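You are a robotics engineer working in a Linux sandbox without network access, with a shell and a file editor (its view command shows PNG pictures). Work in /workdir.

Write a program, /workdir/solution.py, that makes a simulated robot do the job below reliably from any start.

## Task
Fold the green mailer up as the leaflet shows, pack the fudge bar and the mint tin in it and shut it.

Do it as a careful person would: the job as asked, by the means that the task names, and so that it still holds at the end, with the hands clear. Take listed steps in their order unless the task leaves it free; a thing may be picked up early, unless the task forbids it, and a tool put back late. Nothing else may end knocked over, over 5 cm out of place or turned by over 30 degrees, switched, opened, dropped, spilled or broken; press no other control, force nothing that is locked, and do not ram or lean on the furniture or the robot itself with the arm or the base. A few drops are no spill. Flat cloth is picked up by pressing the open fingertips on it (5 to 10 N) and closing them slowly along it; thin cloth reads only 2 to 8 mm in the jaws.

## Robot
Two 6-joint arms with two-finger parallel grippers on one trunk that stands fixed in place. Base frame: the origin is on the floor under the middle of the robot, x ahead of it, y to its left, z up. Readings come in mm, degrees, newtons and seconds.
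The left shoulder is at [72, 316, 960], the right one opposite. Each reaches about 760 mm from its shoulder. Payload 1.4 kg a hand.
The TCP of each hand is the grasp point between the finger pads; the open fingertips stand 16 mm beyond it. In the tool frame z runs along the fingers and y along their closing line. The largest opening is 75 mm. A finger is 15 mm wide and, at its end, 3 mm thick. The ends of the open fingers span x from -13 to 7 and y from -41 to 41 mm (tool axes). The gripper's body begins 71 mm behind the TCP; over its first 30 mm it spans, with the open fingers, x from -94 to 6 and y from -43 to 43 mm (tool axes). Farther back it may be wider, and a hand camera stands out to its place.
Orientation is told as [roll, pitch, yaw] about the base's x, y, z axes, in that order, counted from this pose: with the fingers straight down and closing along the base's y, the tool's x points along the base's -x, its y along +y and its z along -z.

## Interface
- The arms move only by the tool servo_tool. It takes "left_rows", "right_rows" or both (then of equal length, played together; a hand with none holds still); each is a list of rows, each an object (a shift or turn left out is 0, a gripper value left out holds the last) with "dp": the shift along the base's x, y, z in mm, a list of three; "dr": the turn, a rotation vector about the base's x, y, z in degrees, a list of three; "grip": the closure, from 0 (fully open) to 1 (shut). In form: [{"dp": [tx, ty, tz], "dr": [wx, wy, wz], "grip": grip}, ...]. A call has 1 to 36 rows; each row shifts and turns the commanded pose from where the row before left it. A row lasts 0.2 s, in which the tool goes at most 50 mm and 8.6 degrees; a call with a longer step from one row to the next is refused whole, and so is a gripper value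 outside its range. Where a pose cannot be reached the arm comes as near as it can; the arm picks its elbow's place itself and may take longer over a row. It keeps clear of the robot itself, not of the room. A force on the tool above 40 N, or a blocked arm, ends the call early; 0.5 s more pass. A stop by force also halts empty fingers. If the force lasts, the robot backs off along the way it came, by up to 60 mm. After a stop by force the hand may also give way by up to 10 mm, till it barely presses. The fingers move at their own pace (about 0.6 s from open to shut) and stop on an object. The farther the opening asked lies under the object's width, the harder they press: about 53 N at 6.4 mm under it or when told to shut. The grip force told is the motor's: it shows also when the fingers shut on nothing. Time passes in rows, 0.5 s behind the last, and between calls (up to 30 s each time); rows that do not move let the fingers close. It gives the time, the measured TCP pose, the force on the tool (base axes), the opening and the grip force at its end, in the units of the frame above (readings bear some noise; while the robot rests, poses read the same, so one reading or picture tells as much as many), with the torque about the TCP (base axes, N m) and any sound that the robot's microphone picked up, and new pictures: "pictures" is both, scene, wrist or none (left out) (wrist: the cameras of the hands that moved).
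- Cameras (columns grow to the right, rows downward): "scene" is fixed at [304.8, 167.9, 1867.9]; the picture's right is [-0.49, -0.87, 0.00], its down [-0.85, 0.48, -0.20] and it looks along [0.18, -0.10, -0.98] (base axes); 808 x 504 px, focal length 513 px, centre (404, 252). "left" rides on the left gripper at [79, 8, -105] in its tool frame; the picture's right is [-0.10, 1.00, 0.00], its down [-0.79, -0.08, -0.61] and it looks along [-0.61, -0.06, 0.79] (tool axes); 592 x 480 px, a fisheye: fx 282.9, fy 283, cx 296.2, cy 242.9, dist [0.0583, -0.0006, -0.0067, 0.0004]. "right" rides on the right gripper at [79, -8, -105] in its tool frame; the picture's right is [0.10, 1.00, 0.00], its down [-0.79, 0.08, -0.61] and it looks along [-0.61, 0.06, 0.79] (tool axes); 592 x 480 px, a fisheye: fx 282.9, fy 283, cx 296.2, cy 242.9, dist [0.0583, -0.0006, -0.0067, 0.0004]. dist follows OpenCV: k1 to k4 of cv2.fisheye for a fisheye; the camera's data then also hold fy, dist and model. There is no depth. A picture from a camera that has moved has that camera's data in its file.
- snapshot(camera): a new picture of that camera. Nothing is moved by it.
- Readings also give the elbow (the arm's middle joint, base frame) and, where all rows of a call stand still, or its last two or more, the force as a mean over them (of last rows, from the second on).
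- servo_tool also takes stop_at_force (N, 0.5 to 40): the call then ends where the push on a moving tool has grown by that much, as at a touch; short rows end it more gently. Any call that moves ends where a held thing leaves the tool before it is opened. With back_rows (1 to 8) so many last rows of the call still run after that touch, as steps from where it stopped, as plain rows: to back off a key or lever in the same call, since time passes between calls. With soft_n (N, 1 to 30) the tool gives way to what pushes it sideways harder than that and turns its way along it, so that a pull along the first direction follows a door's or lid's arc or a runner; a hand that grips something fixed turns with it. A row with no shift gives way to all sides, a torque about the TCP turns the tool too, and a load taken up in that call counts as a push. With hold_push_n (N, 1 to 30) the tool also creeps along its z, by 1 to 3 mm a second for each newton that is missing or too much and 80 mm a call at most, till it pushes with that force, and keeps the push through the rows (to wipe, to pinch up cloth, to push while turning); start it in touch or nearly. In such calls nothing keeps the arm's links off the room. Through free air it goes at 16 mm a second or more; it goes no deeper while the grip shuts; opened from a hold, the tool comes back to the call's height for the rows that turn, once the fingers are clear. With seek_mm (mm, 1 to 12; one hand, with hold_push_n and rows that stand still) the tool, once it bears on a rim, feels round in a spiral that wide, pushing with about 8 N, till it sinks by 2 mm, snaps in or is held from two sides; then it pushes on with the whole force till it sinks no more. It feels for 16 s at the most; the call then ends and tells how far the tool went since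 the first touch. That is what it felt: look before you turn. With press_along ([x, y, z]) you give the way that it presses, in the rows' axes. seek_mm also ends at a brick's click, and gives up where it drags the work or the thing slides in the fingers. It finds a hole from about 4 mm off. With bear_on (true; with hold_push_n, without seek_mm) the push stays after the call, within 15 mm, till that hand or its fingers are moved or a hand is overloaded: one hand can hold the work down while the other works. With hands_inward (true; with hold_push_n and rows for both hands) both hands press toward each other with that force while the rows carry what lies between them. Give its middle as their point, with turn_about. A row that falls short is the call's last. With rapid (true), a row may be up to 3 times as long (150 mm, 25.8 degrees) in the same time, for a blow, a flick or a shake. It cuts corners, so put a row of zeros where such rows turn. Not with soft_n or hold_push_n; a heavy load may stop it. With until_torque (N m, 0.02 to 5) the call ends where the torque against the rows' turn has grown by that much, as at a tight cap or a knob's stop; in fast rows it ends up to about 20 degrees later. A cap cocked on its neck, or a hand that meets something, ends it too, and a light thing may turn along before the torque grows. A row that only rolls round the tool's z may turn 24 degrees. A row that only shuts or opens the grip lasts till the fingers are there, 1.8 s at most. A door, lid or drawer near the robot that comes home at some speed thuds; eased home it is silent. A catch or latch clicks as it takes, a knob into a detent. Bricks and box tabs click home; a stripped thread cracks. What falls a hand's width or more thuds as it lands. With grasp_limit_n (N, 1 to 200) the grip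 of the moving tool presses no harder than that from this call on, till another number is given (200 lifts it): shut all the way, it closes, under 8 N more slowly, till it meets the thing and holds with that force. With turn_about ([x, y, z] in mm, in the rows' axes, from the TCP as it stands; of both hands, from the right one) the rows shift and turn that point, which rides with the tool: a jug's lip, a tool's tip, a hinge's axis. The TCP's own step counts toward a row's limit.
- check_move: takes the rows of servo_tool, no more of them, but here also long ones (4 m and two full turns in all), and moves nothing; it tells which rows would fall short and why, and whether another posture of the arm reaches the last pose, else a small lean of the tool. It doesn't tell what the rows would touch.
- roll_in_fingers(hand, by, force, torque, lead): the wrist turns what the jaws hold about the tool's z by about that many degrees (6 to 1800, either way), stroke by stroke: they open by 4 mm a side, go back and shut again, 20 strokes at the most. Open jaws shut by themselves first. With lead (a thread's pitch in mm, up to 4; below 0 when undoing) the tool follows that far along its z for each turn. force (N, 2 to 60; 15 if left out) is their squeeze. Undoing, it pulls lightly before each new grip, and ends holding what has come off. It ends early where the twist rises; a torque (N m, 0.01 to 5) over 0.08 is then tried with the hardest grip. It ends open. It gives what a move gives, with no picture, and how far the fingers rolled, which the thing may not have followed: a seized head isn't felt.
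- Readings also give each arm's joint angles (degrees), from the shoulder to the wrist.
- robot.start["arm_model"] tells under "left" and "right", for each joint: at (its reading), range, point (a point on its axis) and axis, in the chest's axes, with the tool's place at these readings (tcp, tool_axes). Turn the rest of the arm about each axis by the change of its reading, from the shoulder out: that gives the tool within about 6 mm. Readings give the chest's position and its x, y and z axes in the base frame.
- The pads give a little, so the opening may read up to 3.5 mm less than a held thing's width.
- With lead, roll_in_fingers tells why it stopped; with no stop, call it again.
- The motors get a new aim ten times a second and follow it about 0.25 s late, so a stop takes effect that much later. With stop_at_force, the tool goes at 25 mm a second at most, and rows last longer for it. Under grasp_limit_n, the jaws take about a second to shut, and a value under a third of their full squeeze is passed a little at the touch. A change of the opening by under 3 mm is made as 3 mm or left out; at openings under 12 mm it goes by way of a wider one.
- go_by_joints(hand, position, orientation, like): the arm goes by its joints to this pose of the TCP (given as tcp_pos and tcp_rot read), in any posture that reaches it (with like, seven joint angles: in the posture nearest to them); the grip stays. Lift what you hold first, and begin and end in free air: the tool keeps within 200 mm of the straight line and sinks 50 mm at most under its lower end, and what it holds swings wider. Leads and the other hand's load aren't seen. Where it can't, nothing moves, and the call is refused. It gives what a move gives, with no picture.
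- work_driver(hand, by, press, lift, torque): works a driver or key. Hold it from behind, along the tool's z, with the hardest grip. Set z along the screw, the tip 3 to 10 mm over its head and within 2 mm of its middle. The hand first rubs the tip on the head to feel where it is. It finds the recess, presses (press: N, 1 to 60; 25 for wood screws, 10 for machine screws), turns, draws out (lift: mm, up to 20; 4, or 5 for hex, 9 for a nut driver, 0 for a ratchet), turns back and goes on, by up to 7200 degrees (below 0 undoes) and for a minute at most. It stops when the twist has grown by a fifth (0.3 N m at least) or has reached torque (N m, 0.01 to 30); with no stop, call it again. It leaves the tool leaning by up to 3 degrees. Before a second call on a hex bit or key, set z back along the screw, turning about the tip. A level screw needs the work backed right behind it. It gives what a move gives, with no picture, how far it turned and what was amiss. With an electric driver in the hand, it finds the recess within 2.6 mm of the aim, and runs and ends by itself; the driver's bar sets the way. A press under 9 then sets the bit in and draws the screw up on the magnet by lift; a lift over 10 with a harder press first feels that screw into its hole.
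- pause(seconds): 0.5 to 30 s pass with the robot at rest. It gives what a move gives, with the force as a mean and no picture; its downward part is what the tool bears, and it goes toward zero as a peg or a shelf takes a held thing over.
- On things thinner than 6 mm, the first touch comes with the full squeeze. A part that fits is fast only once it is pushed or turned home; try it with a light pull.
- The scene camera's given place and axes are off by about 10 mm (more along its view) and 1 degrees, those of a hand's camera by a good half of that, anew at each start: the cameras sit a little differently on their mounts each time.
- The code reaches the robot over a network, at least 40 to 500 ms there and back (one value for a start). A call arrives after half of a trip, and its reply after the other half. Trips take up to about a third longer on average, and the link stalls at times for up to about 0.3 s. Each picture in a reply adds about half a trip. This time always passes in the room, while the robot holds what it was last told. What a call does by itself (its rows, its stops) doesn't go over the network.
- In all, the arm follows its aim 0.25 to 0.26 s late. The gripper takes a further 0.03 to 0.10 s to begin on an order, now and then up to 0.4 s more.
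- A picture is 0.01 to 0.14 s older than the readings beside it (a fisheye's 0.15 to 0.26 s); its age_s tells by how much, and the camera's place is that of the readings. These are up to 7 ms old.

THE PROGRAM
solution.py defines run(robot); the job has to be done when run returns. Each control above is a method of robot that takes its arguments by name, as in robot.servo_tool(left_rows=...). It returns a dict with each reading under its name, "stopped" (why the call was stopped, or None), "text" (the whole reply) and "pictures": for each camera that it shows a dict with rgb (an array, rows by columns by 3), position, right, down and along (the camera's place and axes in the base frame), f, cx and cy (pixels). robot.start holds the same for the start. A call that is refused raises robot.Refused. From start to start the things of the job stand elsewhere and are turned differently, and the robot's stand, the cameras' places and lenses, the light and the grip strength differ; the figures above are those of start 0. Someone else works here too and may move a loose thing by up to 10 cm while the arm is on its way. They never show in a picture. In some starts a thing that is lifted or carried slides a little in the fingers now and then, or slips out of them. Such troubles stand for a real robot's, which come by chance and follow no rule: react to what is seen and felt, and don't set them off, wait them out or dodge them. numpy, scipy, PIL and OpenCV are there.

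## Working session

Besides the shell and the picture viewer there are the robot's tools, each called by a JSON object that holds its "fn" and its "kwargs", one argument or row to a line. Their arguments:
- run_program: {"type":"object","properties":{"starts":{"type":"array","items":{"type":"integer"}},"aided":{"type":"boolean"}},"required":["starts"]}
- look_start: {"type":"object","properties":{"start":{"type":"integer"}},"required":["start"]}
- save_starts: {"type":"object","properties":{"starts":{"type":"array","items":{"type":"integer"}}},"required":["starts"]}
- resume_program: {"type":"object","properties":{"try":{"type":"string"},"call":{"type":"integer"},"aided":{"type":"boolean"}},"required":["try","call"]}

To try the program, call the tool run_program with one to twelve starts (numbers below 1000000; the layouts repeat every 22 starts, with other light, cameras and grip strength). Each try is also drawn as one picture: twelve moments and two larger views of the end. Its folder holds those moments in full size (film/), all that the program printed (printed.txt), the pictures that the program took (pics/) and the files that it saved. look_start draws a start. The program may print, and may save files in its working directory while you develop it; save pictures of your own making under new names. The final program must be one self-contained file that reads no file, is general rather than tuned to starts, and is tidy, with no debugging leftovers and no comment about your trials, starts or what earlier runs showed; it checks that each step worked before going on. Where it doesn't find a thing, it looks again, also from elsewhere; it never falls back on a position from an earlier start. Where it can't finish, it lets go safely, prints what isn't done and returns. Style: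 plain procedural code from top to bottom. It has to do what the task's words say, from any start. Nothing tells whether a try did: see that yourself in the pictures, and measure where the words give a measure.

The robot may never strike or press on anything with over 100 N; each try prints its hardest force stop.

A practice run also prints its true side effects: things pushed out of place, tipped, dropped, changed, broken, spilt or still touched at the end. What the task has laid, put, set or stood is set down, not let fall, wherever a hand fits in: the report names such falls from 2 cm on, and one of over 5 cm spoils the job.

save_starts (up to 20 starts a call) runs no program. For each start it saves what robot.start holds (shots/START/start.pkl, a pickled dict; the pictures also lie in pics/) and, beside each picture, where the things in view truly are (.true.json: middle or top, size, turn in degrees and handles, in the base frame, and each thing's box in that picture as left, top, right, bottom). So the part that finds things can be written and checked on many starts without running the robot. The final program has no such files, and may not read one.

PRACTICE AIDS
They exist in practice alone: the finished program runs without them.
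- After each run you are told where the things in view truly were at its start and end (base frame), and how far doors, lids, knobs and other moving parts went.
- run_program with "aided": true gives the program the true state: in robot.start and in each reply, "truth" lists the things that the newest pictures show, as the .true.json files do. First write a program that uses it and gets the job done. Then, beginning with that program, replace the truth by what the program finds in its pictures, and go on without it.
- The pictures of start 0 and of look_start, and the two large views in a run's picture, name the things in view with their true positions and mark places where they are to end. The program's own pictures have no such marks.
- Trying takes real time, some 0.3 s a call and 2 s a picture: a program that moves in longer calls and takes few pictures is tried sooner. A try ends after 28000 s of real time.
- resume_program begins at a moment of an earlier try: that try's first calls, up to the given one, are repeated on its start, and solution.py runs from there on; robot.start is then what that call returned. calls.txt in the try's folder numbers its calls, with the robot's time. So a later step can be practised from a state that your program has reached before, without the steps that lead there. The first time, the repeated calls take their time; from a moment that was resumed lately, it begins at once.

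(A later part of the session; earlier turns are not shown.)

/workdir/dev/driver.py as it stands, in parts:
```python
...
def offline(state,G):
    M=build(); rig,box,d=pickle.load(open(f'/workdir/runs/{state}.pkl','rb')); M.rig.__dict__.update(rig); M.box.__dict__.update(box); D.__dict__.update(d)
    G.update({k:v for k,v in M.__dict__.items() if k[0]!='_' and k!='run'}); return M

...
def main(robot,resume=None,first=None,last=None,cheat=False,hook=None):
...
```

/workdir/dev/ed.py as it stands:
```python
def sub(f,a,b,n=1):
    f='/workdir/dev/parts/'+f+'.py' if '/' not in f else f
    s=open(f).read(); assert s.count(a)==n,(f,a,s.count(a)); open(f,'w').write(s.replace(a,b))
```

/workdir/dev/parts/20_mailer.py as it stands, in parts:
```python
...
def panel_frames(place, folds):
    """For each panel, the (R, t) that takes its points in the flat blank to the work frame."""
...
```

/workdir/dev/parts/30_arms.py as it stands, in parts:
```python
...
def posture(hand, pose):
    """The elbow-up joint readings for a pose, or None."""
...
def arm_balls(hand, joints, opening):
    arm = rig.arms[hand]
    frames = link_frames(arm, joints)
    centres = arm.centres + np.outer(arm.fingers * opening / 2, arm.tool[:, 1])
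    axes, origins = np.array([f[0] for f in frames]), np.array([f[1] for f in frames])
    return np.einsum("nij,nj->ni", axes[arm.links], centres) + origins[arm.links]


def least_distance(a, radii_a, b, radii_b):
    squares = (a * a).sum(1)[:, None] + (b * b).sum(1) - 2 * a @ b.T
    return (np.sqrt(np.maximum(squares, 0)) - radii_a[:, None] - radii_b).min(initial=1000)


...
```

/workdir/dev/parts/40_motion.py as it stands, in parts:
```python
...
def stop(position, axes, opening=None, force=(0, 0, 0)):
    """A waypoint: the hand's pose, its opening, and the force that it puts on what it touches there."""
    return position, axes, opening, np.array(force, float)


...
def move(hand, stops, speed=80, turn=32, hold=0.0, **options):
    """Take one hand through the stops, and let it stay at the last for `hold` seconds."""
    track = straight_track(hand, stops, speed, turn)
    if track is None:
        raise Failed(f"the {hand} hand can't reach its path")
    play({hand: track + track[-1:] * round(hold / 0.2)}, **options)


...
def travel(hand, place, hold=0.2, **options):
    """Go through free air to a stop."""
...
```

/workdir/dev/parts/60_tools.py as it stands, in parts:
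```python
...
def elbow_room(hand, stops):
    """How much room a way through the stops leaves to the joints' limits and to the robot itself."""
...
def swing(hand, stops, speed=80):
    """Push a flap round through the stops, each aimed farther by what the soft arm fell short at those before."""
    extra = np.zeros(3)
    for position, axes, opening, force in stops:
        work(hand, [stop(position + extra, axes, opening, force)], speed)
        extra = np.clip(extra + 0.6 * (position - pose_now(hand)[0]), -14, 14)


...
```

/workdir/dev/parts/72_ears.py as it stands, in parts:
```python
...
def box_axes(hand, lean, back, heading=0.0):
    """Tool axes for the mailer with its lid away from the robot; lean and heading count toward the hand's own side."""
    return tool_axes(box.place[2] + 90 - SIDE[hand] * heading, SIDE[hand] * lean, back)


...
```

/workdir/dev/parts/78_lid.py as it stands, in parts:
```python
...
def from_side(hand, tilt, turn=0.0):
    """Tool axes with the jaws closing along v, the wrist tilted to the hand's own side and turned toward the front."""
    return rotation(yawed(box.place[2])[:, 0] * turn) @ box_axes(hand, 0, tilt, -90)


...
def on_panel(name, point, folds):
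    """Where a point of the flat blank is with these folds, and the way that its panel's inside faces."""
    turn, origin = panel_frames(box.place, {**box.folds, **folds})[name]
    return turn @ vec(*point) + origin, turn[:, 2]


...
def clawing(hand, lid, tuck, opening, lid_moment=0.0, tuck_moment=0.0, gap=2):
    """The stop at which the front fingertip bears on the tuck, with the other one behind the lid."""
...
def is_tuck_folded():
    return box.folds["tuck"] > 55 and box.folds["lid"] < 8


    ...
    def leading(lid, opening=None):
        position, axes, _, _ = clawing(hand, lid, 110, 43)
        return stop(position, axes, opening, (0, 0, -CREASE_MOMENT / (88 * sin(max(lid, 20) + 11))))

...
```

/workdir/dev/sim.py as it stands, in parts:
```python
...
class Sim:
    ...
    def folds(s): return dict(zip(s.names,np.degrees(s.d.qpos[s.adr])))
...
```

```bash
cd /workdir && python3 - <<'EOF'
import sys; sys.path.insert(0,'dev')
from ed import sub
sub('58_locate','''        angles = angles[(angles > (-50 if "ear" in name else -6)) & (angles < (12 if name == "floor" else 125))]
''','''        least, most = {"ear": (-50, 125), "lid": (-26, 98), "floor": (-6, 12)}.get(name.split()[-1], (-6, 125))
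        angles = angles[(angles > least) & (angles < most)]
''')
EOF
export OMP_NUM_THREADS=1; python3 dev/relook.py runs/073_start38/looks/*.pkl; python3 dev/relook.py runs/06[68]*/looks/*.pkl > /tmp/new.txt; cat > dev/errs.py <<'EOF'
import sys,re,collections,numpy as np
E=collections.defaultdict(list)
for l in sys.stdin:
    for k,a,b in re.findall(r' (\w+)=(-?\d+)/(-?\d+)',l):
        if int(b)!=-99: E[k].append((int(a)-int(b),int(b),l.split()[0]))
for k,v in E.items():
    e=np.array([x[0] for x in v]); print(k,len(e),'mean %.1f sd %.1f'%(e.mean(),e.std()),[x for x in sorted(v,key=lambda x:-abs(x[0]))[:3] if abs(x[0])>8])
EOF
python3 dev/errs.py < /tmp/new.txt; echo; grep -h LOCATE runs/06[68]*/log.txt | python3 dev/errs.py; grep -c "doesn" /tmp/new.txt
```

```text
073_start38/0427 0s 0.90 err 3,0,0 L=-6/-9 T=58/62 
073_start38/0443 1s 0.90 err 3,0,0 L=-8/-11 T=59/65 
073_start38/0458 0s 0.90 err 3,0,0 L=-8/-11 T=59/65 
F 115 mean 1.8 sd 3.1 [(11, 80, '066_start40/0168'), (11, 81, '068_start23/0213'), (10, 81, '066_start40/0190')]
B 115 mean -0.1 sd 1.6 [(9, 82, '066_start22/0248')]
L 181 mean 0.5 sd 1.9 [(9, -1, '068_start38/0170')]
lbe 71 mean 3.3 sd 5.5 [(27, -14, '066_start3/0189'), (26, -14, '066_start3/0170'), (19, -21, '066_start8/0149')]
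lfe 71 mean 0.2 sd 4.0 [(22, -1, '066_start3/0189')]
rbe 71 mean 1.6 sd 3.2 [(16, -20, '068_start28/0159'), (15, -20, '068_start28/0140')]
rfe 71 mean 0.5 sd 1.6 []
ro 15 mean -0.5 sd 4.3 [(13, 90, '066_start24/0251')]
ri 7 mean -12.6 sd 21.9 [(-64, 105, '066_start24/0251'), (-19, 109, '066_start22/0248')]
lo 13 mean -1.0 sd 2.6 []
li 5 mean 2.0 sd 2.1 []
T 54 mean 1.2 sd 3.6 [(-12, 44, '068_start38/0466'), (11, 1, '068_start38/0410'), (9, 1, '068_start28/0382')]
rw 13 mean 2.4 sd 1.3 []
lw 13 mean 0.8 sd 1.6 []

F 115 mean 1.8 sd 3.1 [(11, 80, '168'), (11, 81, '213'), (10, 81, '190')]
B 115 mean -0.1 sd 1.6 [(9, 82, '248')]
L 181 mean 0.5 sd 1.9 [(9, -1, '170')]
lbe 71 mean 2.7 sd 3.8 [(19, -21, '149'), (18, -21, '130'), (10, 22, '170')]
lfe 71 mean 0.1 sd 3.4 [(10, -1, '189'), (10, -1, '157')]
rbe 71 mean 1.7 sd 3.2 [(16, -20, '159'), (15, -20, '140')]
rfe 71 mean 0.5 sd 1.6 []
ro 15 mean -0.7 sd 4.3 [(13, 90, '251')]
ri 7 mean -12.6 sd 21.9 [(-64, 105, '251'), (-19, 109, '248')]
lo 13 mean -1.0 sd 2.6 []
li 5 mean 2.0 sd 2.1 []
T 54 mean 1.0 sd 3.8 [(-12, 44, '466'), (11, 1, '410'), (9, 1, '382')]
rw 13 mean 2.4 sd 1.3 []
lw 13 mean 0.9 sd 1.5 []
1
```

```bash
cd /workdir && sed -i 's/box.folds\["tuck"\] > 55 and/box.folds["tuck"] > 53 and/' dev/parts/78_lid.py && cat > solution.py <<'EOF'
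import sys; sys.path.insert(0,'/workdir/dev')
import driver
def hook(M):
    M.box.place=M.vec(352,7,-97); M.box.folds.update(lid=55,tuck=40)
    M.rig.arms['right'].opening=0
def run(robot): driver.main(robot,'068_start38/s18',18,hook=hook)
EOF
```

```text
(no output)
```

{"fn": "resume_program", "kwargs": {
  "try": "068_start38",
  "call": 445,
  "aided": true
}}

```text
start 38: the program ran to its end; ended at 1063 s after 72 calls; force stops 0; side effects: none; picture: runs/074_start38/film.png
truly, at the start (base frame, mm): green mailer middle [505.0, -84.0, 741.0], turned 6.0 degrees; fudge bar middle [380.0, 235.0, 749.0], turned -153.0 degrees; green mailer inside top [505.0, -80.0, 743.0], turned 6.0 degrees; mint tin middle [563.0, -403.0, 749.0], turned -148.0 degrees; green mailer left lid wing middle [382.0, 79.0, 741.0], turned to 0.0 degrees (shut 90.0, open 0.0); green mailer left back ear middle [382.0, -10.0, 741.0], turned to 0.0 degrees (shut 90.0, open 0.0); green mailer left inner wall middle [312.0, -105.0, 741.0], turned to -0.0 degrees (shut 90.0, open 0.0); green mailer left wall top middle [346.0, -101.0, 741.0], turned to -0.0 degrees (shut 90.0, open 0.0); green mailer left outer wall middle [381.0, -97.0, 741.0], turned to -0.0 degrees (shut 90.0, open 0.0); green mailer lid middle [487.0, 90.0, 741.0], turned to -0.0 degrees (shut 90.0, open 0.0); green mailer back wall middle [496.0, 4.0, 741.0], turned to -0.0 degrees (shut 90.0, open 0.0); green mailer tuck flap middle [478.0, 172.0, 741.0], turned to -0.0 degrees (shut 90.0, open 0.0); green mailer left front ear middle [400.0, -182.0, 741.0], turned to -0.0 degrees (shut 90.0, open 0.0); chocolate mousse middle [350.0, -750.0, 769.0], turned -90.0 degrees; green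 mailer right lid wing middle [591.0, 101.0, 741.0], turned to 0.0 degrees (shut 90.0, open 0.0); green mailer front wall middle [515.0, -171.0, 741.0], turned to 0.0 degrees (shut 90.0, open 0.0)
truly, at the end (base frame, mm): green mailer middle [356.0, 12.0, 741.0], turned -98.0 degrees; fudge bar middle [373.0, 46.0, 752.0], turned 172.0 degrees; mint tin middle [368.0, -26.0, 752.0], turned 172.0 degrees; green mailer left wall top middle [368.0, 101.0, 805.0], turned to 87.7 degrees (shut 90.0, open 0.0); green mailer left lid wing middle [364.0, 89.0, 821.0], turned to 101.3 degrees (shut 90.0, open 0.0); green mailer right wall top middle [344.0, -78.0, 805.0], turned to 85.5 degrees (shut 90.0, open 0.0); green mailer right lid wing middle [343.0, -65.0, 821.0], turned to 99.6 degrees (shut 90.0, open 0.0); green mailer left outer wall middle [368.0, 105.0, 773.0], turned to 89.6 degrees (shut 90.0, open 0.0); green mailer left inner wall middle [367.0, 97.0, 774.0], turned to 91.6 degrees (shut 90.0, open 0.0); green mailer right outer wall middle [343.0, -81.0, 773.0], turned to 89.6 degrees (shut 90.0, open 0.0); green mailer right inner wall middle [344.0, -74.0, 774.0], turned to 93.9 degrees (shut 90.0, open 0.0); green mailer tuck flap middle [298.0, 20.0, 871.0], turned to 42.9 degrees (shut 90.0, open 0.0); green mailer lid middle [368.0, 10.0, 839.0], turned to 50.7 degrees (shut 90.0, open 0.0); green mailer front wall middle [300.0, 19.0, 773.0], turned to 90.6 degrees (shut 90.0, open 0.0); green mailer back wall middle [411.0, 4.0, 773.0], turned to 90.7 degrees (shut 90.0, open 0.0)
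truly, parts that move: green mailer left lid wing turns from 90 (shut) to 0 (open) degrees: 0 at the start, 0 to 103 on the way, 101.3 at the end; green mailer left back ear turns from 90 (shut) to 0 (open) degrees: 0 at the start, 0 to 89.5 on the way, 89.5 at the end; green mailer left inner wall turns from 90 (shut) to 0 (open) degrees: -0 at the start, -0 to 91.6 on the way, 91.6 at the end; green mailer left wall top turns from 90 (shut) to 0 (open) degrees: -0 at the start, -0 to 87.9 on the way, 87.7 at the end; green mailer left outer wall turns from 90 (shut) to 0 (open) degrees: -0 at the start, -0 to 90.4 on the way, 89.6 at the end; green mailer lid turns from 90 (shut) to 0 (open) degrees: -0 at the start, -0.2 to 86.6 on the way, 50.7 at the end; green mailer back wall turns from 90 (shut) to 0 (open) degrees: -0 at the start, -0 to 91.2 on the way, 90.7 at the end; green mailer tuck flap turns from 90 (shut) to 0 (open) degrees: -0 at the start, -0 to 93.6 on the way, 42.9 at the end
While shutting the lid: the right hand finds no way to its place.
While shutting the lid: the right hand finds no way to its place.
While shutting the lid: the right hand finds no way to its place.
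While shutting the lid: the right hand finds no way to its place.
While shutting the lid: the right hand finds no way to its place.
While shutting the lid: the right hand finds no way to its place.
While shutting the lid: the right hand finds no way to its place.
While shutting the lid: the right hand finds no way to its place.
Stopped: shutting the lid didn't work. Not done: shutting the lid
```

```bash
cd /workdir; sed -E 's/ (fudg|mint)[-0-9,]+//g' runs/074*/log.txt | cut -c1-130
```

```text
-- 18 shutting the lid
425 fold_tuck:1644 l @-76,-34,91 e-1,4,2 F-2,1,3 w0.0/3 box357,10,-98 L=51 B=91 T=43 
426 fold_tuck:1644 l @-76,-37,63 e-1,1,-2 F-0,1,9 w0.0/3 
PRINT While shutting the lid: the right hand finds no way to its place.
427 let_go:487 l @-75,-37,65 e1,-1,3 F-1,1,-2 w0.0/3 
428 draw_back:500 l @-137,-50,143 e-0,-0,-2 F-1,0,-1 w0.0/3 
430 withdraw:520 l @-313,-102,189 e0,-1,-1 F-0,1,-1 w0.0/4 
433 LOCATE n=3 cpu1 352,6,-97 err -2.0,-0.7,-0.1 L=53/51 T=37/43  share 0.96 
434 fold_tuck:1644 l @-77,-35,90 e-2,3,1 F-0,0,0 w0.0/3 
435 fold_tuck:1644 l @-76,-37,63 e-1,1,-2 F-0,-1,8 w0.0/3 
PRINT While shutting the lid: the right hand finds no way to its place.
436 let_go:487 l @-76,-38,65 e0,-1,3 F-0,-1,2 w0.0/3 
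437 draw_back:500 l @-136,-52,143 e1,-1,-2 F0,-0,0 w0.0/3 
439 withdraw:520 l @-312,-105,188 e1,-1,-2 F0,-1,-1 w0.0/4 
442 LOCATE n=3 cpu1 352,6,-98 err -1.9,-0.7,-0.1 L=53/51 T=37/43  share 0.96 
443 fold_tuck:1644 l @-76,-35,89 e-1,3,-0 F0,0,-1 w0.0/3 
444 fold_tuck:1644 l @-76,-37,62 e-1,1,-2 F0,0,10 w0.0/3 
PRINT While shutting the lid: the right hand finds no way to its place.
445 let_go:487 l @-76,-38,65 e0,-1,3 F1,-0,2 w0.0/2 
446 draw_back:500 l @-137,-52,144 e1,-1,-2 F-0,0,-1 w0.0/3 
448 withdraw:520 l @-311,-105,189 e2,-1,-1 F0,-1,-1 w0.0/3 
451 LOCATE n=3 cpu1 352,7,-97 err -1.8,-0.6,-0.1 L=53/51 T=37/43  share 0.96 
452 fold_tuck:1644 l @-76,-36,89 e-1,2,0 F-1,3,-2 w0.0/4 
453 fold_tuck:1644 l @-75,-37,62 e-0,1,-2 F-1,-1,11 w0.0/3 
PRINT While shutting the lid: the right hand finds no way to its place.
454 let_go:487 l @-74,-37,65 e1,-1,3 F-0,1,-2 w0.0/3 
455 draw_back:500 l @-136,-51,141 e1,-1,-4 F-0,0,-0 w0.0/3 
457 withdraw:520 l @-312,-105,189 e0,-1,-1 F0,3,1 w0.0/3 
460 LOCATE n=3 cpu1 352,7,-97 err -2.0,-0.4,0.0 L=53/51 T=37/43  share 0.96 
461 fold_tuck:1644 l @-77,-36,90 e-2,2,1 F-1,0,0 w0.0/3 
462 fold_tuck:1644 l @-76,-38,62 e-1,0,-2 F-1,-0,12 w0.0/3 
PRINT While shutting the lid: the right hand finds no way to its place.
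463 let_go:487 l @-75,-37,65 e0,0,3 F-1,1,-2 w0.0/3 
464 draw_back:500 l @-137,-52,142 e0,-2,-4 F-0,0,-2 w0.0/3 
466 withdraw:520 l @-313,-104,188 e-0,-1,-2 F1,-2,-1 w0.0/2 
469 LOCATE n=3 cpu1 352,7,-97 err -2.1,-0.2,-0.1 L=53/51 T=37/43  share 0.96 
470 fold_tuck:1644 l @-76,-34,90 e-1,4,1 F0,1,0 w0.0/3 
471 fold_tuck:1644 l @-76,-37,62 e-1,1,-2 F0,-0,10 w0.0/3 
PRINT While shutting the lid: the right hand finds no way to its place.
472 let_go:487 l @-76,-37,65 e-0,0,3 F1,-0,1 w0.0/3 
473 draw_back:500 l @-139,-50,142 e-1,-1,-3 F0,0,-1 w0.0/3 box356,11,-98 
475 withdraw:520 l @-311,-104,189 e1,-0,-1 F1,0,-1 w0.0/3 
478 LOCATE n=3 cpu1 352,8,-97 err -1.6,-0.5,-0.0 L=52/51 T=36/43  share 0.96 
479 fold_tuck:1644 l @-76,-36,91 e-2,2,1 F1,-0,1 w0.0/3 
480 fold_tuck:1644 l @-77,-37,62 e-2,1,-2 F0,-0,10 w0.0/3 
PRINT While shutting the lid: the right hand finds no way to its place.
481 let_go:487 l @-75,-38,65 e2,-1,3 F-2,1,4 w0.0/3 
482 draw_back:500 l @-137,-53,143 e0,-3,-2 F-0,-1,-0 w0.0/3 
484 withdraw:520 l @-312,-103,188 e-0,-0,-2 F-1,1,0 w0.0/3 
487 LOCATE n=3 cpu1 352,8,-97 err -1.8,0.2,0.0 L=52/51 T=36/43  share 0.97 
488 fold_tuck:1644 l @-76,-37,88 e-1,1,-1 F0,-0,-0 w0.0/3 
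489 fold_tuck:1644 l @-76,-38,62 e-1,-0,-2 F-0,0,10 w0.0/3 
PRINT While shutting the lid: the right hand finds no way to its place.
490 let_go:487 l @-75,-39,65 e1,-1,3 F-0,-1,0 w0.0/3 
491 draw_back:500 l @-136,-52,142 e1,-1,-2 F1,-0,-1 w0.0/2 box356,12,-98 
493 withdraw:520 l @-310,-103,187 e1,-0,-3 F0,1,-2 w0.0/3 
496 LOCATE n=3 cpu1 351,9,-97 err -1.9,-0.5,-0.0 L=52/51 T=36/43  share 0.96 
PRINT Stopped: shutting the lid didn't work. Not done: shutting the lid
END call 496 t=1061 lw=101 lbe=90 li=92 lt=88 lo=90 L=51 B=91 T=43 lfe=90 rw=100 F=91 rfe=90 rbe=90 ro=90 rt=86 ri=94
```

```bash
cd /workdir && cat > /tmp/k.py <<'EOF'
import sys; sys.path.insert(0,'/workdir/dev')
import driver, numpy as np, itertools
M=driver.offline('068_start38/s18',globals())
hand='right'; arm=rig.arms[hand]
fam=[('side',t,u) for t in (55,62,70) for u in (0,15,30,45)]+[('box',l,b,h) for l in (50,58,66) for b in (0,15,30) for h in (-20,0,20)]
R=[]
for f in fam:
    out=[]
    for x in (340,375,420):
        box.place=vec(x,0,-92); er=99; cl=99; c0=99
        axes=from_side(hand,*f[1:]) if f[0]=='side' else box_axes(hand,*f[1:])
        for T in (43,63):
            box.folds.update(tuck=T)
            def under(lid,u=56,gap=8): return stop(on_panel("tuck",(u,TUCK_V+36,CARD+gap),{"lid":lid})[0],axes,0)
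            st=[under(52,118,22),under(52,gap=22)]+[under(l,gap=16) for l in (52,35,15,0,-20)]
            er=min(er,elbow_room(hand,st))
            for i,(s,l) in enumerate(zip(st,(52,52,52,35,15,0,-20))):
                j=posture(hand,s)
                if j is None: continue
                fr=panel_frames(box.place,{**box.folds,'lid':l})
                P=np.vstack([np.vstack([PANELS[n].rim,PANELS[n].face])@fr[n][0].T+fr[n][1] for n in PANELS if n!='tuck' or i<2])
                d=least_distance(arm_balls(hand,j+arm.offsets,0)+arm.shift+axes@arm.tip_shift,arm.radii,P,0)
                if i<2: c0=min(c0,d)
                else: cl=min(cl,d)
        out.append(er)
    R.append((f,np.round(out),round(c0),round(cl)))
for r in sorted(R,key=lambda r:-min(r[1].min(),r[3]+10,r[2]+10))[:16]: print(r)
EOF
python3 /tmp/k.py
```

```text
(('side', 62, 15), array([12., 28., 49.]), -4, 15)
(('side', 70, 15), array([ 7., 24., 39.]), -4, 13)
(('box', 66, 0, 20), array([ 7., 20., 47.]), -4, 7)
(('side', 62, 0), array([33., 50., 53.]), -5, 7)
(('box', 66, 0, 0), array([20., 42., 42.]), -6, -4)
(('side', 55, 15), array([17., 32., 52.]), -7, 15)
(('side', 70, 0), array([25., 36., 36.]), -7, 8)
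(('box', 58, 0, 0), array([32., 56., 59.]), -7, -5)
(('box', 58, 15, 0), array([ 8., 26., 59.]), -7, 4)
(('side', 55, 0), array([41., 57., 68.]), -8, 8)
(('box', 58, 0, 20), array([17., 34., 55.]), -8, 6)
(('box', 58, 15, -20), array([26., 52., 56.]), -8, -6)
(('box', 66, 15, -20), array([17., 40., 40.]), -8, -6)
(('box', 50, 0, 0), array([45., 67., 75.]), -9, -5)
(('box', 50, 15, -20), array([33., 57., 72.]), -9, -5)
(('box', 50, 0, 20), array([27., 43., 65.]), -10, 3)
```

```bash
cd /workdir && python3 - <<'EOF'
import sys; sys.path.insert(0,'dev')
from ed import sub
sub('78_lid','''    def under(lid, u=56, gap=8):
        point = on_panel("tuck", (SIDE[hand] * u, TUCK_V + 36, CARD + gap), {"lid": lid})[0]
        return stop(point, from_side(hand, 66, min(lid + 40, 50)), 0)

    start = box.folds["lid"]
    travel(hand, under(start, 118, 20))
    move(hand, [under(start, gap=20)])
    swing(hand, [under(lid) for lid in np.linspace(start, -20, 7)])
    move(hand, [under(5, gap=20), under(5, 118, 20)])
''','''    def under(lid, u, gap, force=0.0):
        point, inward = on_panel("tuck", (SIDE[hand] * u, TUCK_V + 36, CARD + gap), {"lid": lid})
        return stop(point, from_side(hand, 62, 12), 0, -force * inward)

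    start = box.folds["lid"]
    travel(hand, under(start, 118, 28))
    move(hand, [under(start, 56, 28)] + [under(lid, 56, 16, 3) for lid in np.linspace(start, -22, 6)], hold=1)
    move(hand, [under(5, 56, 24), under(5, 118, 24)])
''')
EOF
```

```text
(no output)
```

{"fn": "resume_program", "kwargs": {
  "try": "068_start38",
  "call": 445,
  "aided": true
}}

```text
start 38: the program ran to its end; ended at 1189 s after 121 calls; force stops 0; side effects: none; picture: runs/075_start38/film.png
truly, at the start (base frame, mm): green mailer middle [505.0, -84.0, 741.0], turned 6.0 degrees; fudge bar middle [380.0, 235.0, 749.0], turned -153.0 degrees; green mailer inside top [505.0, -80.0, 743.0], turned 6.0 degrees; mint tin middle [563.0, -403.0, 749.0], turned -148.0 degrees; green mailer left lid wing middle [382.0, 79.0, 741.0], turned to 0.0 degrees (shut 90.0, open 0.0); green mailer left back ear middle [382.0, -10.0, 741.0], turned to 0.0 degrees (shut 90.0, open 0.0); green mailer left inner wall middle [312.0, -105.0, 741.0], turned to -0.0 degrees (shut 90.0, open 0.0); green mailer left wall top middle [346.0, -101.0, 741.0], turned to -0.0 degrees (shut 90.0, open 0.0); green mailer left outer wall middle [381.0, -97.0, 741.0], turned to -0.0 degrees (shut 90.0, open 0.0); green mailer lid middle [487.0, 90.0, 741.0], turned to -0.0 degrees (shut 90.0, open 0.0); green mailer back wall middle [496.0, 4.0, 741.0], turned to -0.0 degrees (shut 90.0, open 0.0); green mailer tuck flap middle [478.0, 172.0, 741.0], turned to -0.0 degrees (shut 90.0, open 0.0); green mailer left front ear middle [400.0, -182.0, 741.0], turned to -0.0 degrees (shut 90.0, open 0.0); chocolate mousse middle [350.0, -750.0, 769.0], turned -90.0 degrees; green mailer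 right lid wing middle [591.0, 101.0, 741.0], turned to 0.0 degrees (shut 90.0, open 0.0); green mailer front wall middle [515.0, -171.0, 741.0], turned to 0.0 degrees (shut 90.0, open 0.0)
truly, at the end (base frame, mm): green mailer middle [363.0, -17.0, 741.0], turned -102.0 degrees; fudge bar middle [379.0, 19.0, 752.0], turned 168.0 degrees; green mailer inside top [367.0, -17.0, 743.0], turned -102.0 degrees; mint tin middle [365.0, -54.0, 752.0], turned 168.0 degrees; green mailer right lid wing middle [346.0, -97.0, 829.0], turned to 88.8 degrees (shut 90.0, open 0.0); green mailer right wall top middle [344.0, -105.0, 804.0], turned to 91.6 degrees (shut 90.0, open 0.0); green mailer right outer wall middle [343.0, -108.0, 773.0], turned to 89.6 degrees (shut 90.0, open 0.0); green mailer right inner wall middle [345.0, -101.0, 773.0], turned to 87.8 degrees (shut 90.0, open 0.0); green mailer left lid wing middle [381.0, 59.0, 830.0], turned to 101.0 degrees (shut 90.0, open 0.0); green mailer left wall top middle [383.0, 72.0, 805.0], turned to 87.8 degrees (shut 90.0, open 0.0); green mailer left outer wall middle [384.0, 75.0, 773.0], turned to 89.6 degrees (shut 90.0, open 0.0); green mailer tuck flap middle [318.0, -7.0, 877.0], turned to 63.6 degrees (shut 90.0, open 0.0); green mailer left inner wall middle [382.0, 68.0, 774.0], turned to 91.5 degrees (shut 90.0, open 0.0); green mailer lid middle [381.0, -20.0, 845.0], turned to 41.6 degrees (shut 90.0, open 0.0); green mailer front wall middle [309.0, -4.0, 773.0], turned to 90.5 degrees (shut 90.0, open 0.0); green mailer back wall middle [418.0, -29.0, 773.0], turned to 91.2 degrees (shut 90.0, open 0.0)
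truly, parts that move: green mailer left lid wing turns from 90 (shut) to 0 (open) degrees: 0 at the start, 0 to 102.4 on the way, 101 at the end; green mailer left back ear turns from 90 (shut) to 0 (open) degrees: 0 at the start, 0 to 89.7 on the way, 89.5 at the end; green mailer left inner wall turns from 90 (shut) to 0 (open) degrees: -0 at the start, -0 to 91.5 on the way, 91.5 at the end; green mailer left wall top turns from 90 (shut) to 0 (open) degrees: -0 at the start, -0 to 88 on the way, 87.8 at the end; green mailer left outer wall turns from 90 (shut) to 0 (open) degrees: -0 at the start, -0 to 90.3 on the way, 89.6 at the end; green mailer lid turns from 90 (shut) to 0 (open) degrees: -0 at the start, -30.7 to 79.3 on the way, 41.6 at the end; green mailer back wall turns from 90 (shut) to 0 (open) degrees: -0 at the start, -0 to 91.2 on the way, 91.2 at the end; green mailer tuck flap turns from 90 (shut) to 0 (open) degrees: -0 at the start, -0 to 108 on the way, 63.6 at the end
While shutting the lid: the tuck has slipped from under the finger.
While shutting the lid: the tuck has slipped from under the finger.
While shutting the lid: the tuck has slipped from under the finger.
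While shutting the lid: the right hand can't reach its path.
Stopped: shutting the lid didn't work. Not done: shutting the lid
```

```bash
cd /workdir; sed -E 's/ (fudg|mint)[-0-9,]+//g' runs/075*/log.txt | grep -vE "withdraw|draw_back|let_go|looks|fold_tuck:1644" | cut -c1-130 | head -60
```

```text
-- 18 shutting the lid
425 fold_tuck:1643 l @-77,-33,92 e-2,5,2 F-1,0,1 w0.0/3 box357,10,-98 L=51 B=91 T=43 
426 fold_tuck:1643 l @-76,-37,62 e-1,1,-2 F0,-0,7 w0.0/3 
427 raise_lid:1630 r @120,-64,94 e2,3,-1 F-0,2,-3 w0.0/3 
428 raise_lid:1631 r @62,77,195 e6,7,-0 F-0,-2,-1 w0.0/3 box365,13,-93 L=-7 B=89 T=36 
429 raise_lid:1632 r @117,4,181 e-1,1,-1 F-3,-1,-1 w0.0/2 box365,14,-93 L=16 T=44 
430 fold_tuck:1653 l @-76,-39,109 e-1,-1,-1 F1,0,-3 w0.0/4 
435 LOCATE n=3 cpu2 365,10,-92 err 2.6,-1.3,0.2 L=14/16 T=33/44  share 0.89 
436 fold_tuck:1643 l @-74,-36,92 e1,2,3 F1,-2,0 w0.0/3 
437 fold_tuck:1643 l @-75,-37,62 e-0,1,-2 F1,-0,7 w0.0/3 
438 grip_tuck:1578 r @63,-24,225 e1,3,1 F1,2,2 w49.9/0 
439 grip_tuck:1579 r @11,10,189 e1,-1,-1 F1,-1,2 w49.9/0 
440 grip_card:1008 r @10,14,195 e-0,4,5 F1,-1,-1 w2.3/25 box365,13,-93/z1,t0 T=32 
441 fold_tuck:1649 r @12,98,170 e2,-1,12 F4,-0,4 w2.5/25 box365,14,-93 L=-30 T=107 rw=93 
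442 fold_tuck:1650 r @11,50,195 e1,5,6 F-2,-0,-3 w2.3/25 L=-3 T=63 
443 release_tuck:1584 r @11,54,196 e1,5,7 F1,-1,-3 w2.3/25 box365,14,-93/z1,t0 T=62 
444 release_tuck:1585 r @13,51,189 e3,2,0 F0,-0,-0 w40.5/0 box365,14,-93 
445 release_tuck:1586 r @60,10,219 e-2,1,1 F-2,2,-1 w40.5/0 
446 fold_tuck:1653 l @-77,-38,109 e-2,0,-0 F2,-1,-3 w0.0/3 
451 LOCATE n=3 cpu2 365,10,-92 err 3.0,-0.8,0.4 L=-4/-4 T=59/62  share 0.92 
452 shut_lid:1669 r @7,83,219 e2,0,-0 F0,-5,-2 w62.1/0 
453 shut_lid:1670 r @7,69,195 e2,2,-1 F-2,6,0 w62.1/0 
454 shut_lid:1671 r @9,56,180 e4,-0,-12 F-1,3,-1 w62.1/0 L=10 
455 shut_lid:1671 r @7,46,176 e4,1,-13 F-1,6,-0 w62.1/0 L=15 
456 shut_lid:1671 r @8,40,164 e6,2,-17 F1,-1,-1 w62.1/0 L=26 
457 shut_lid:1671 r @9,38,153 e9,4,-19 F2,-1,0 w62.1/0 L=30 B=91 
458 shut_lid:1673 r @13,24,133 e8,1,-18 F-1,1,3 w46.0/0 box365,13,-93 L=41 
459 shut_lid:1674 r @14,21,131 e9,-1,-20 F0,0,2 w19.1/0 box364,13,-93 L=37 
PRINT While shutting the lid: the tuck has slipped from under the finger.
467 LOCATE n=3 cpu1 338,5,-100 err -1.2,-0.9,-0.9 L=7/6 T=58/62  share 0.92 
468 shut_lid:1669 r @5,55,218 e0,2,3 F-0,1,0 w62.3/0 
469 shut_lid:1670 r @6,42,193 e1,1,3 F0,2,1 w62.3/0 
470 shut_lid:1671 r @9,32,178 e4,1,-7 F-0,3,0 w62.3/0 L=17 
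471 shut_lid:1671 r @7,24,169 e4,2,-7 F0,2,2 w62.3/0 L=25 
472 shut_lid:1671 r @5,21,160 e3,5,-4 F3,-3,2 w62.3/0 L=32 
473 shut_lid:1671 r @6,15,145 e4,2,-5 F-1,-1,5 w62.6/1 box348,8,-100 L=41 T=67 
474 shut_lid:1673 r @10,-3,127 e5,-8,-11 F0,-2,-1 w48.1/0 box355,3,-98 L=54 
475 shut_lid:1674 r @13,-3,124 e8,-9,-14 F-2,1,1 w20.7/1 box365,1,-97 L=60 T=65 
PRINT While shutting the lid: the tuck has slipped from under the finger.
483 LOCATE n=3 cpu1 357,-11,-99 err -0.1,0.1,0.6 L=23/23 T=63/62  share 0.94 
484 fold_tuck:1643 l @-78,-34,92 e-3,4,3 F-0,-0,-0 w0.0/3 
485 fold_tuck:1643 l @-76,-37,63 e-1,1,-1 F-1,2,8 w0.0/3 
486 raise_lid:1630 r @119,-25,138 e1,-0,-1 F1,2,-0 w0.0/22 
487 raise_lid:1631 r @59,68,188 e3,7,6 F0,-2,-0 w0.0/23 box361,-8,-99 L=-14 B=89 T=46 
488 raise_lid:1632 r @117,5,162 e-1,1,-2 F-1,1,-0 w0.0/23 L=3 T=50 rw=81 
489 fold_tuck:1653 l @-75,-37,109 e0,1,-0 F-0,-0,-1 w0.0/3 
494 LOCATE n=3 cpu2 358,-11,-99 err -0.3,-0.1,-0.4 L=2/3 T=52/50  share 0.92 
495 fold_tuck:1643 l @-77,-34,90 e-2,4,1 F-1,0,0 w0.0/3 
496 fold_tuck:1643 l @-76,-36,62 e-1,2,-2 F-1,-0,10 w0.0/3 
497 grip_tuck:1578 r @63,-10,221 e1,1,1 F-1,1,1 w49.9/0 
498 grip_tuck:1579 r @12,28,188 e2,-2,-2 F2,-2,1 w49.9/0 
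499 grip_card:1008 r @9,33,198 e-1,3,8 F-0,-0,1 w2.3/25 L=6 
500 fold_tuck:1649 r @11,96,169 e1,-2,11 F3,-1,5 w2.5/25 L=-31 T=108 
501 fold_tuck:1650 r @9,51,196 e-1,6,8 F1,2,3 w2.3/26 L=-4 T=65 
502 release_tuck:1584 r @10,55,197 e0,5,9 F3,-1,-0 w2.3/25 box361,-8,-99/z1,t0 T=62 
503 release_tuck:1585 r @11,52,192 e1,3,3 F-3,1,-2 w40.5/0 box361,-8,-99 
504 release_tuck:1586 r @62,10,216 e-0,2,-1 F-2,1,1 w40.5/0 
505 fold_tuck:1653 l @-75,-38,108 e-0,-0,-1 F0,1,-1 w0.0/2 
510 LOCATE n=3 cpu2 358,-11,-99 err -0.5,0.1,-0.3 L=-5/-4 T=64/62  share 0.91 
511 shut_lid:1669 r @6,79,217 e1,-2,-1 F1,-1,1 w61.6/0 
```

```bash
cd /workdir
grep -n snapshot runs/075_start38/calls.txt | sed -n '1,3p;$p'; awk '$1>=468 && $1<=475' runs/075_start38/calls.txt | cut -c1-100; python3 - <<'EOF'
import sys; sys.path.insert(0,'dev')
from ed import sub
sub('78_lid','''    swing(hand, [clawing(hand, lean + lid, tuck, 62, lid_moment, moment, 7) for lid, tuck, lid_moment, moment in (
        (4, start + 3, 90, 90), (6, 78, 130, 130), (8, 93, 130, 180), (10, 108, 160, 230))], 60)
    move(hand, [leading(lean + 14, 46)], 50)
''','''    swing(hand, [clawing(hand, lean + lid, tuck, 62, lid_moment, moment, 7) for lid, tuck, lid_moment, moment in (
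        (10, start + 1, 80, 40), (19, start + 6, 130, 80), (23, 80, 150, 130), (24, 94, 150, 180), (24, 108, 160, 230))], 60)
    move(hand, [leading(lean + 26, 46)], 50)
''')
sub('78_lid','(20, 32, 45, 56, 65)','(32, 45, 56, 65)')
EOF
```

```text
3:3 5.9 s snapshot
4:4 6.3 s snapshot
5:5 6.9 s snapshot
566:566 1189.0 s snapshot
468 997.8 s servo_tool
469 1002.8 s servo_tool
470 1003.1 s snapshot
471 1003.6 s snapshot
472 1004.0 s snapshot
473 1009.5 s servo_tool
474 1010.9 s servo_tool
475 1011.9 s servo_tool
```

```bash
cd /workdir && cat solution.py && ls dev dev/parts && wc -l dev/parts/*.py
```

```text
import sys; sys.path.insert(0,'/workdir/dev')
import driver
def hook(M):
    M.box.place=M.vec(352,7,-97); M.box.folds.update(lid=55,tuck=40)
    M.rig.arms['right'].opening=0
def run(robot): driver.main(robot,'068_start38/s18',18,hook=hook)
dev:
__pycache__
brief.py
driver.py
dry.py
dryjob.py
ed.py
errs.py
guard.pkl
guard2.pkl
guardfit.py
kin.py
lib0.py
look.py
mont.py
monte.py
parts
relook.py
search.py
shape.py
sim.py
stub.py
sum.sh
vis.py

dev/parts:
10_head.py
20_mailer.py
30_arms.py
40_motion.py
50_vision.py
55_calib.py
57_table.py
58_locate.py
60_tools.py
65_slide.py
70_walls.py
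72_ears.py
75_items.py
78_lid.py
90_run.py
   88 dev/parts/10_head.py
   70 dev/parts/20_mailer.py
  130 dev/parts/30_arms.py
  234 dev/parts/40_motion.py
  195 dev/parts/50_vision.py
  132 dev/parts/55_calib.py
   27 dev/parts/57_table.py
   97 dev/parts/58_locate.py
   97 dev/parts/60_tools.py
   90 dev/parts/65_slide.py
  105 dev/parts/70_walls.py
  179 dev/parts/72_ears.py
  103 dev/parts/75_items.py
  139 dev/parts/78_lid.py
   73 dev/parts/90_run.py
 1759 total
```

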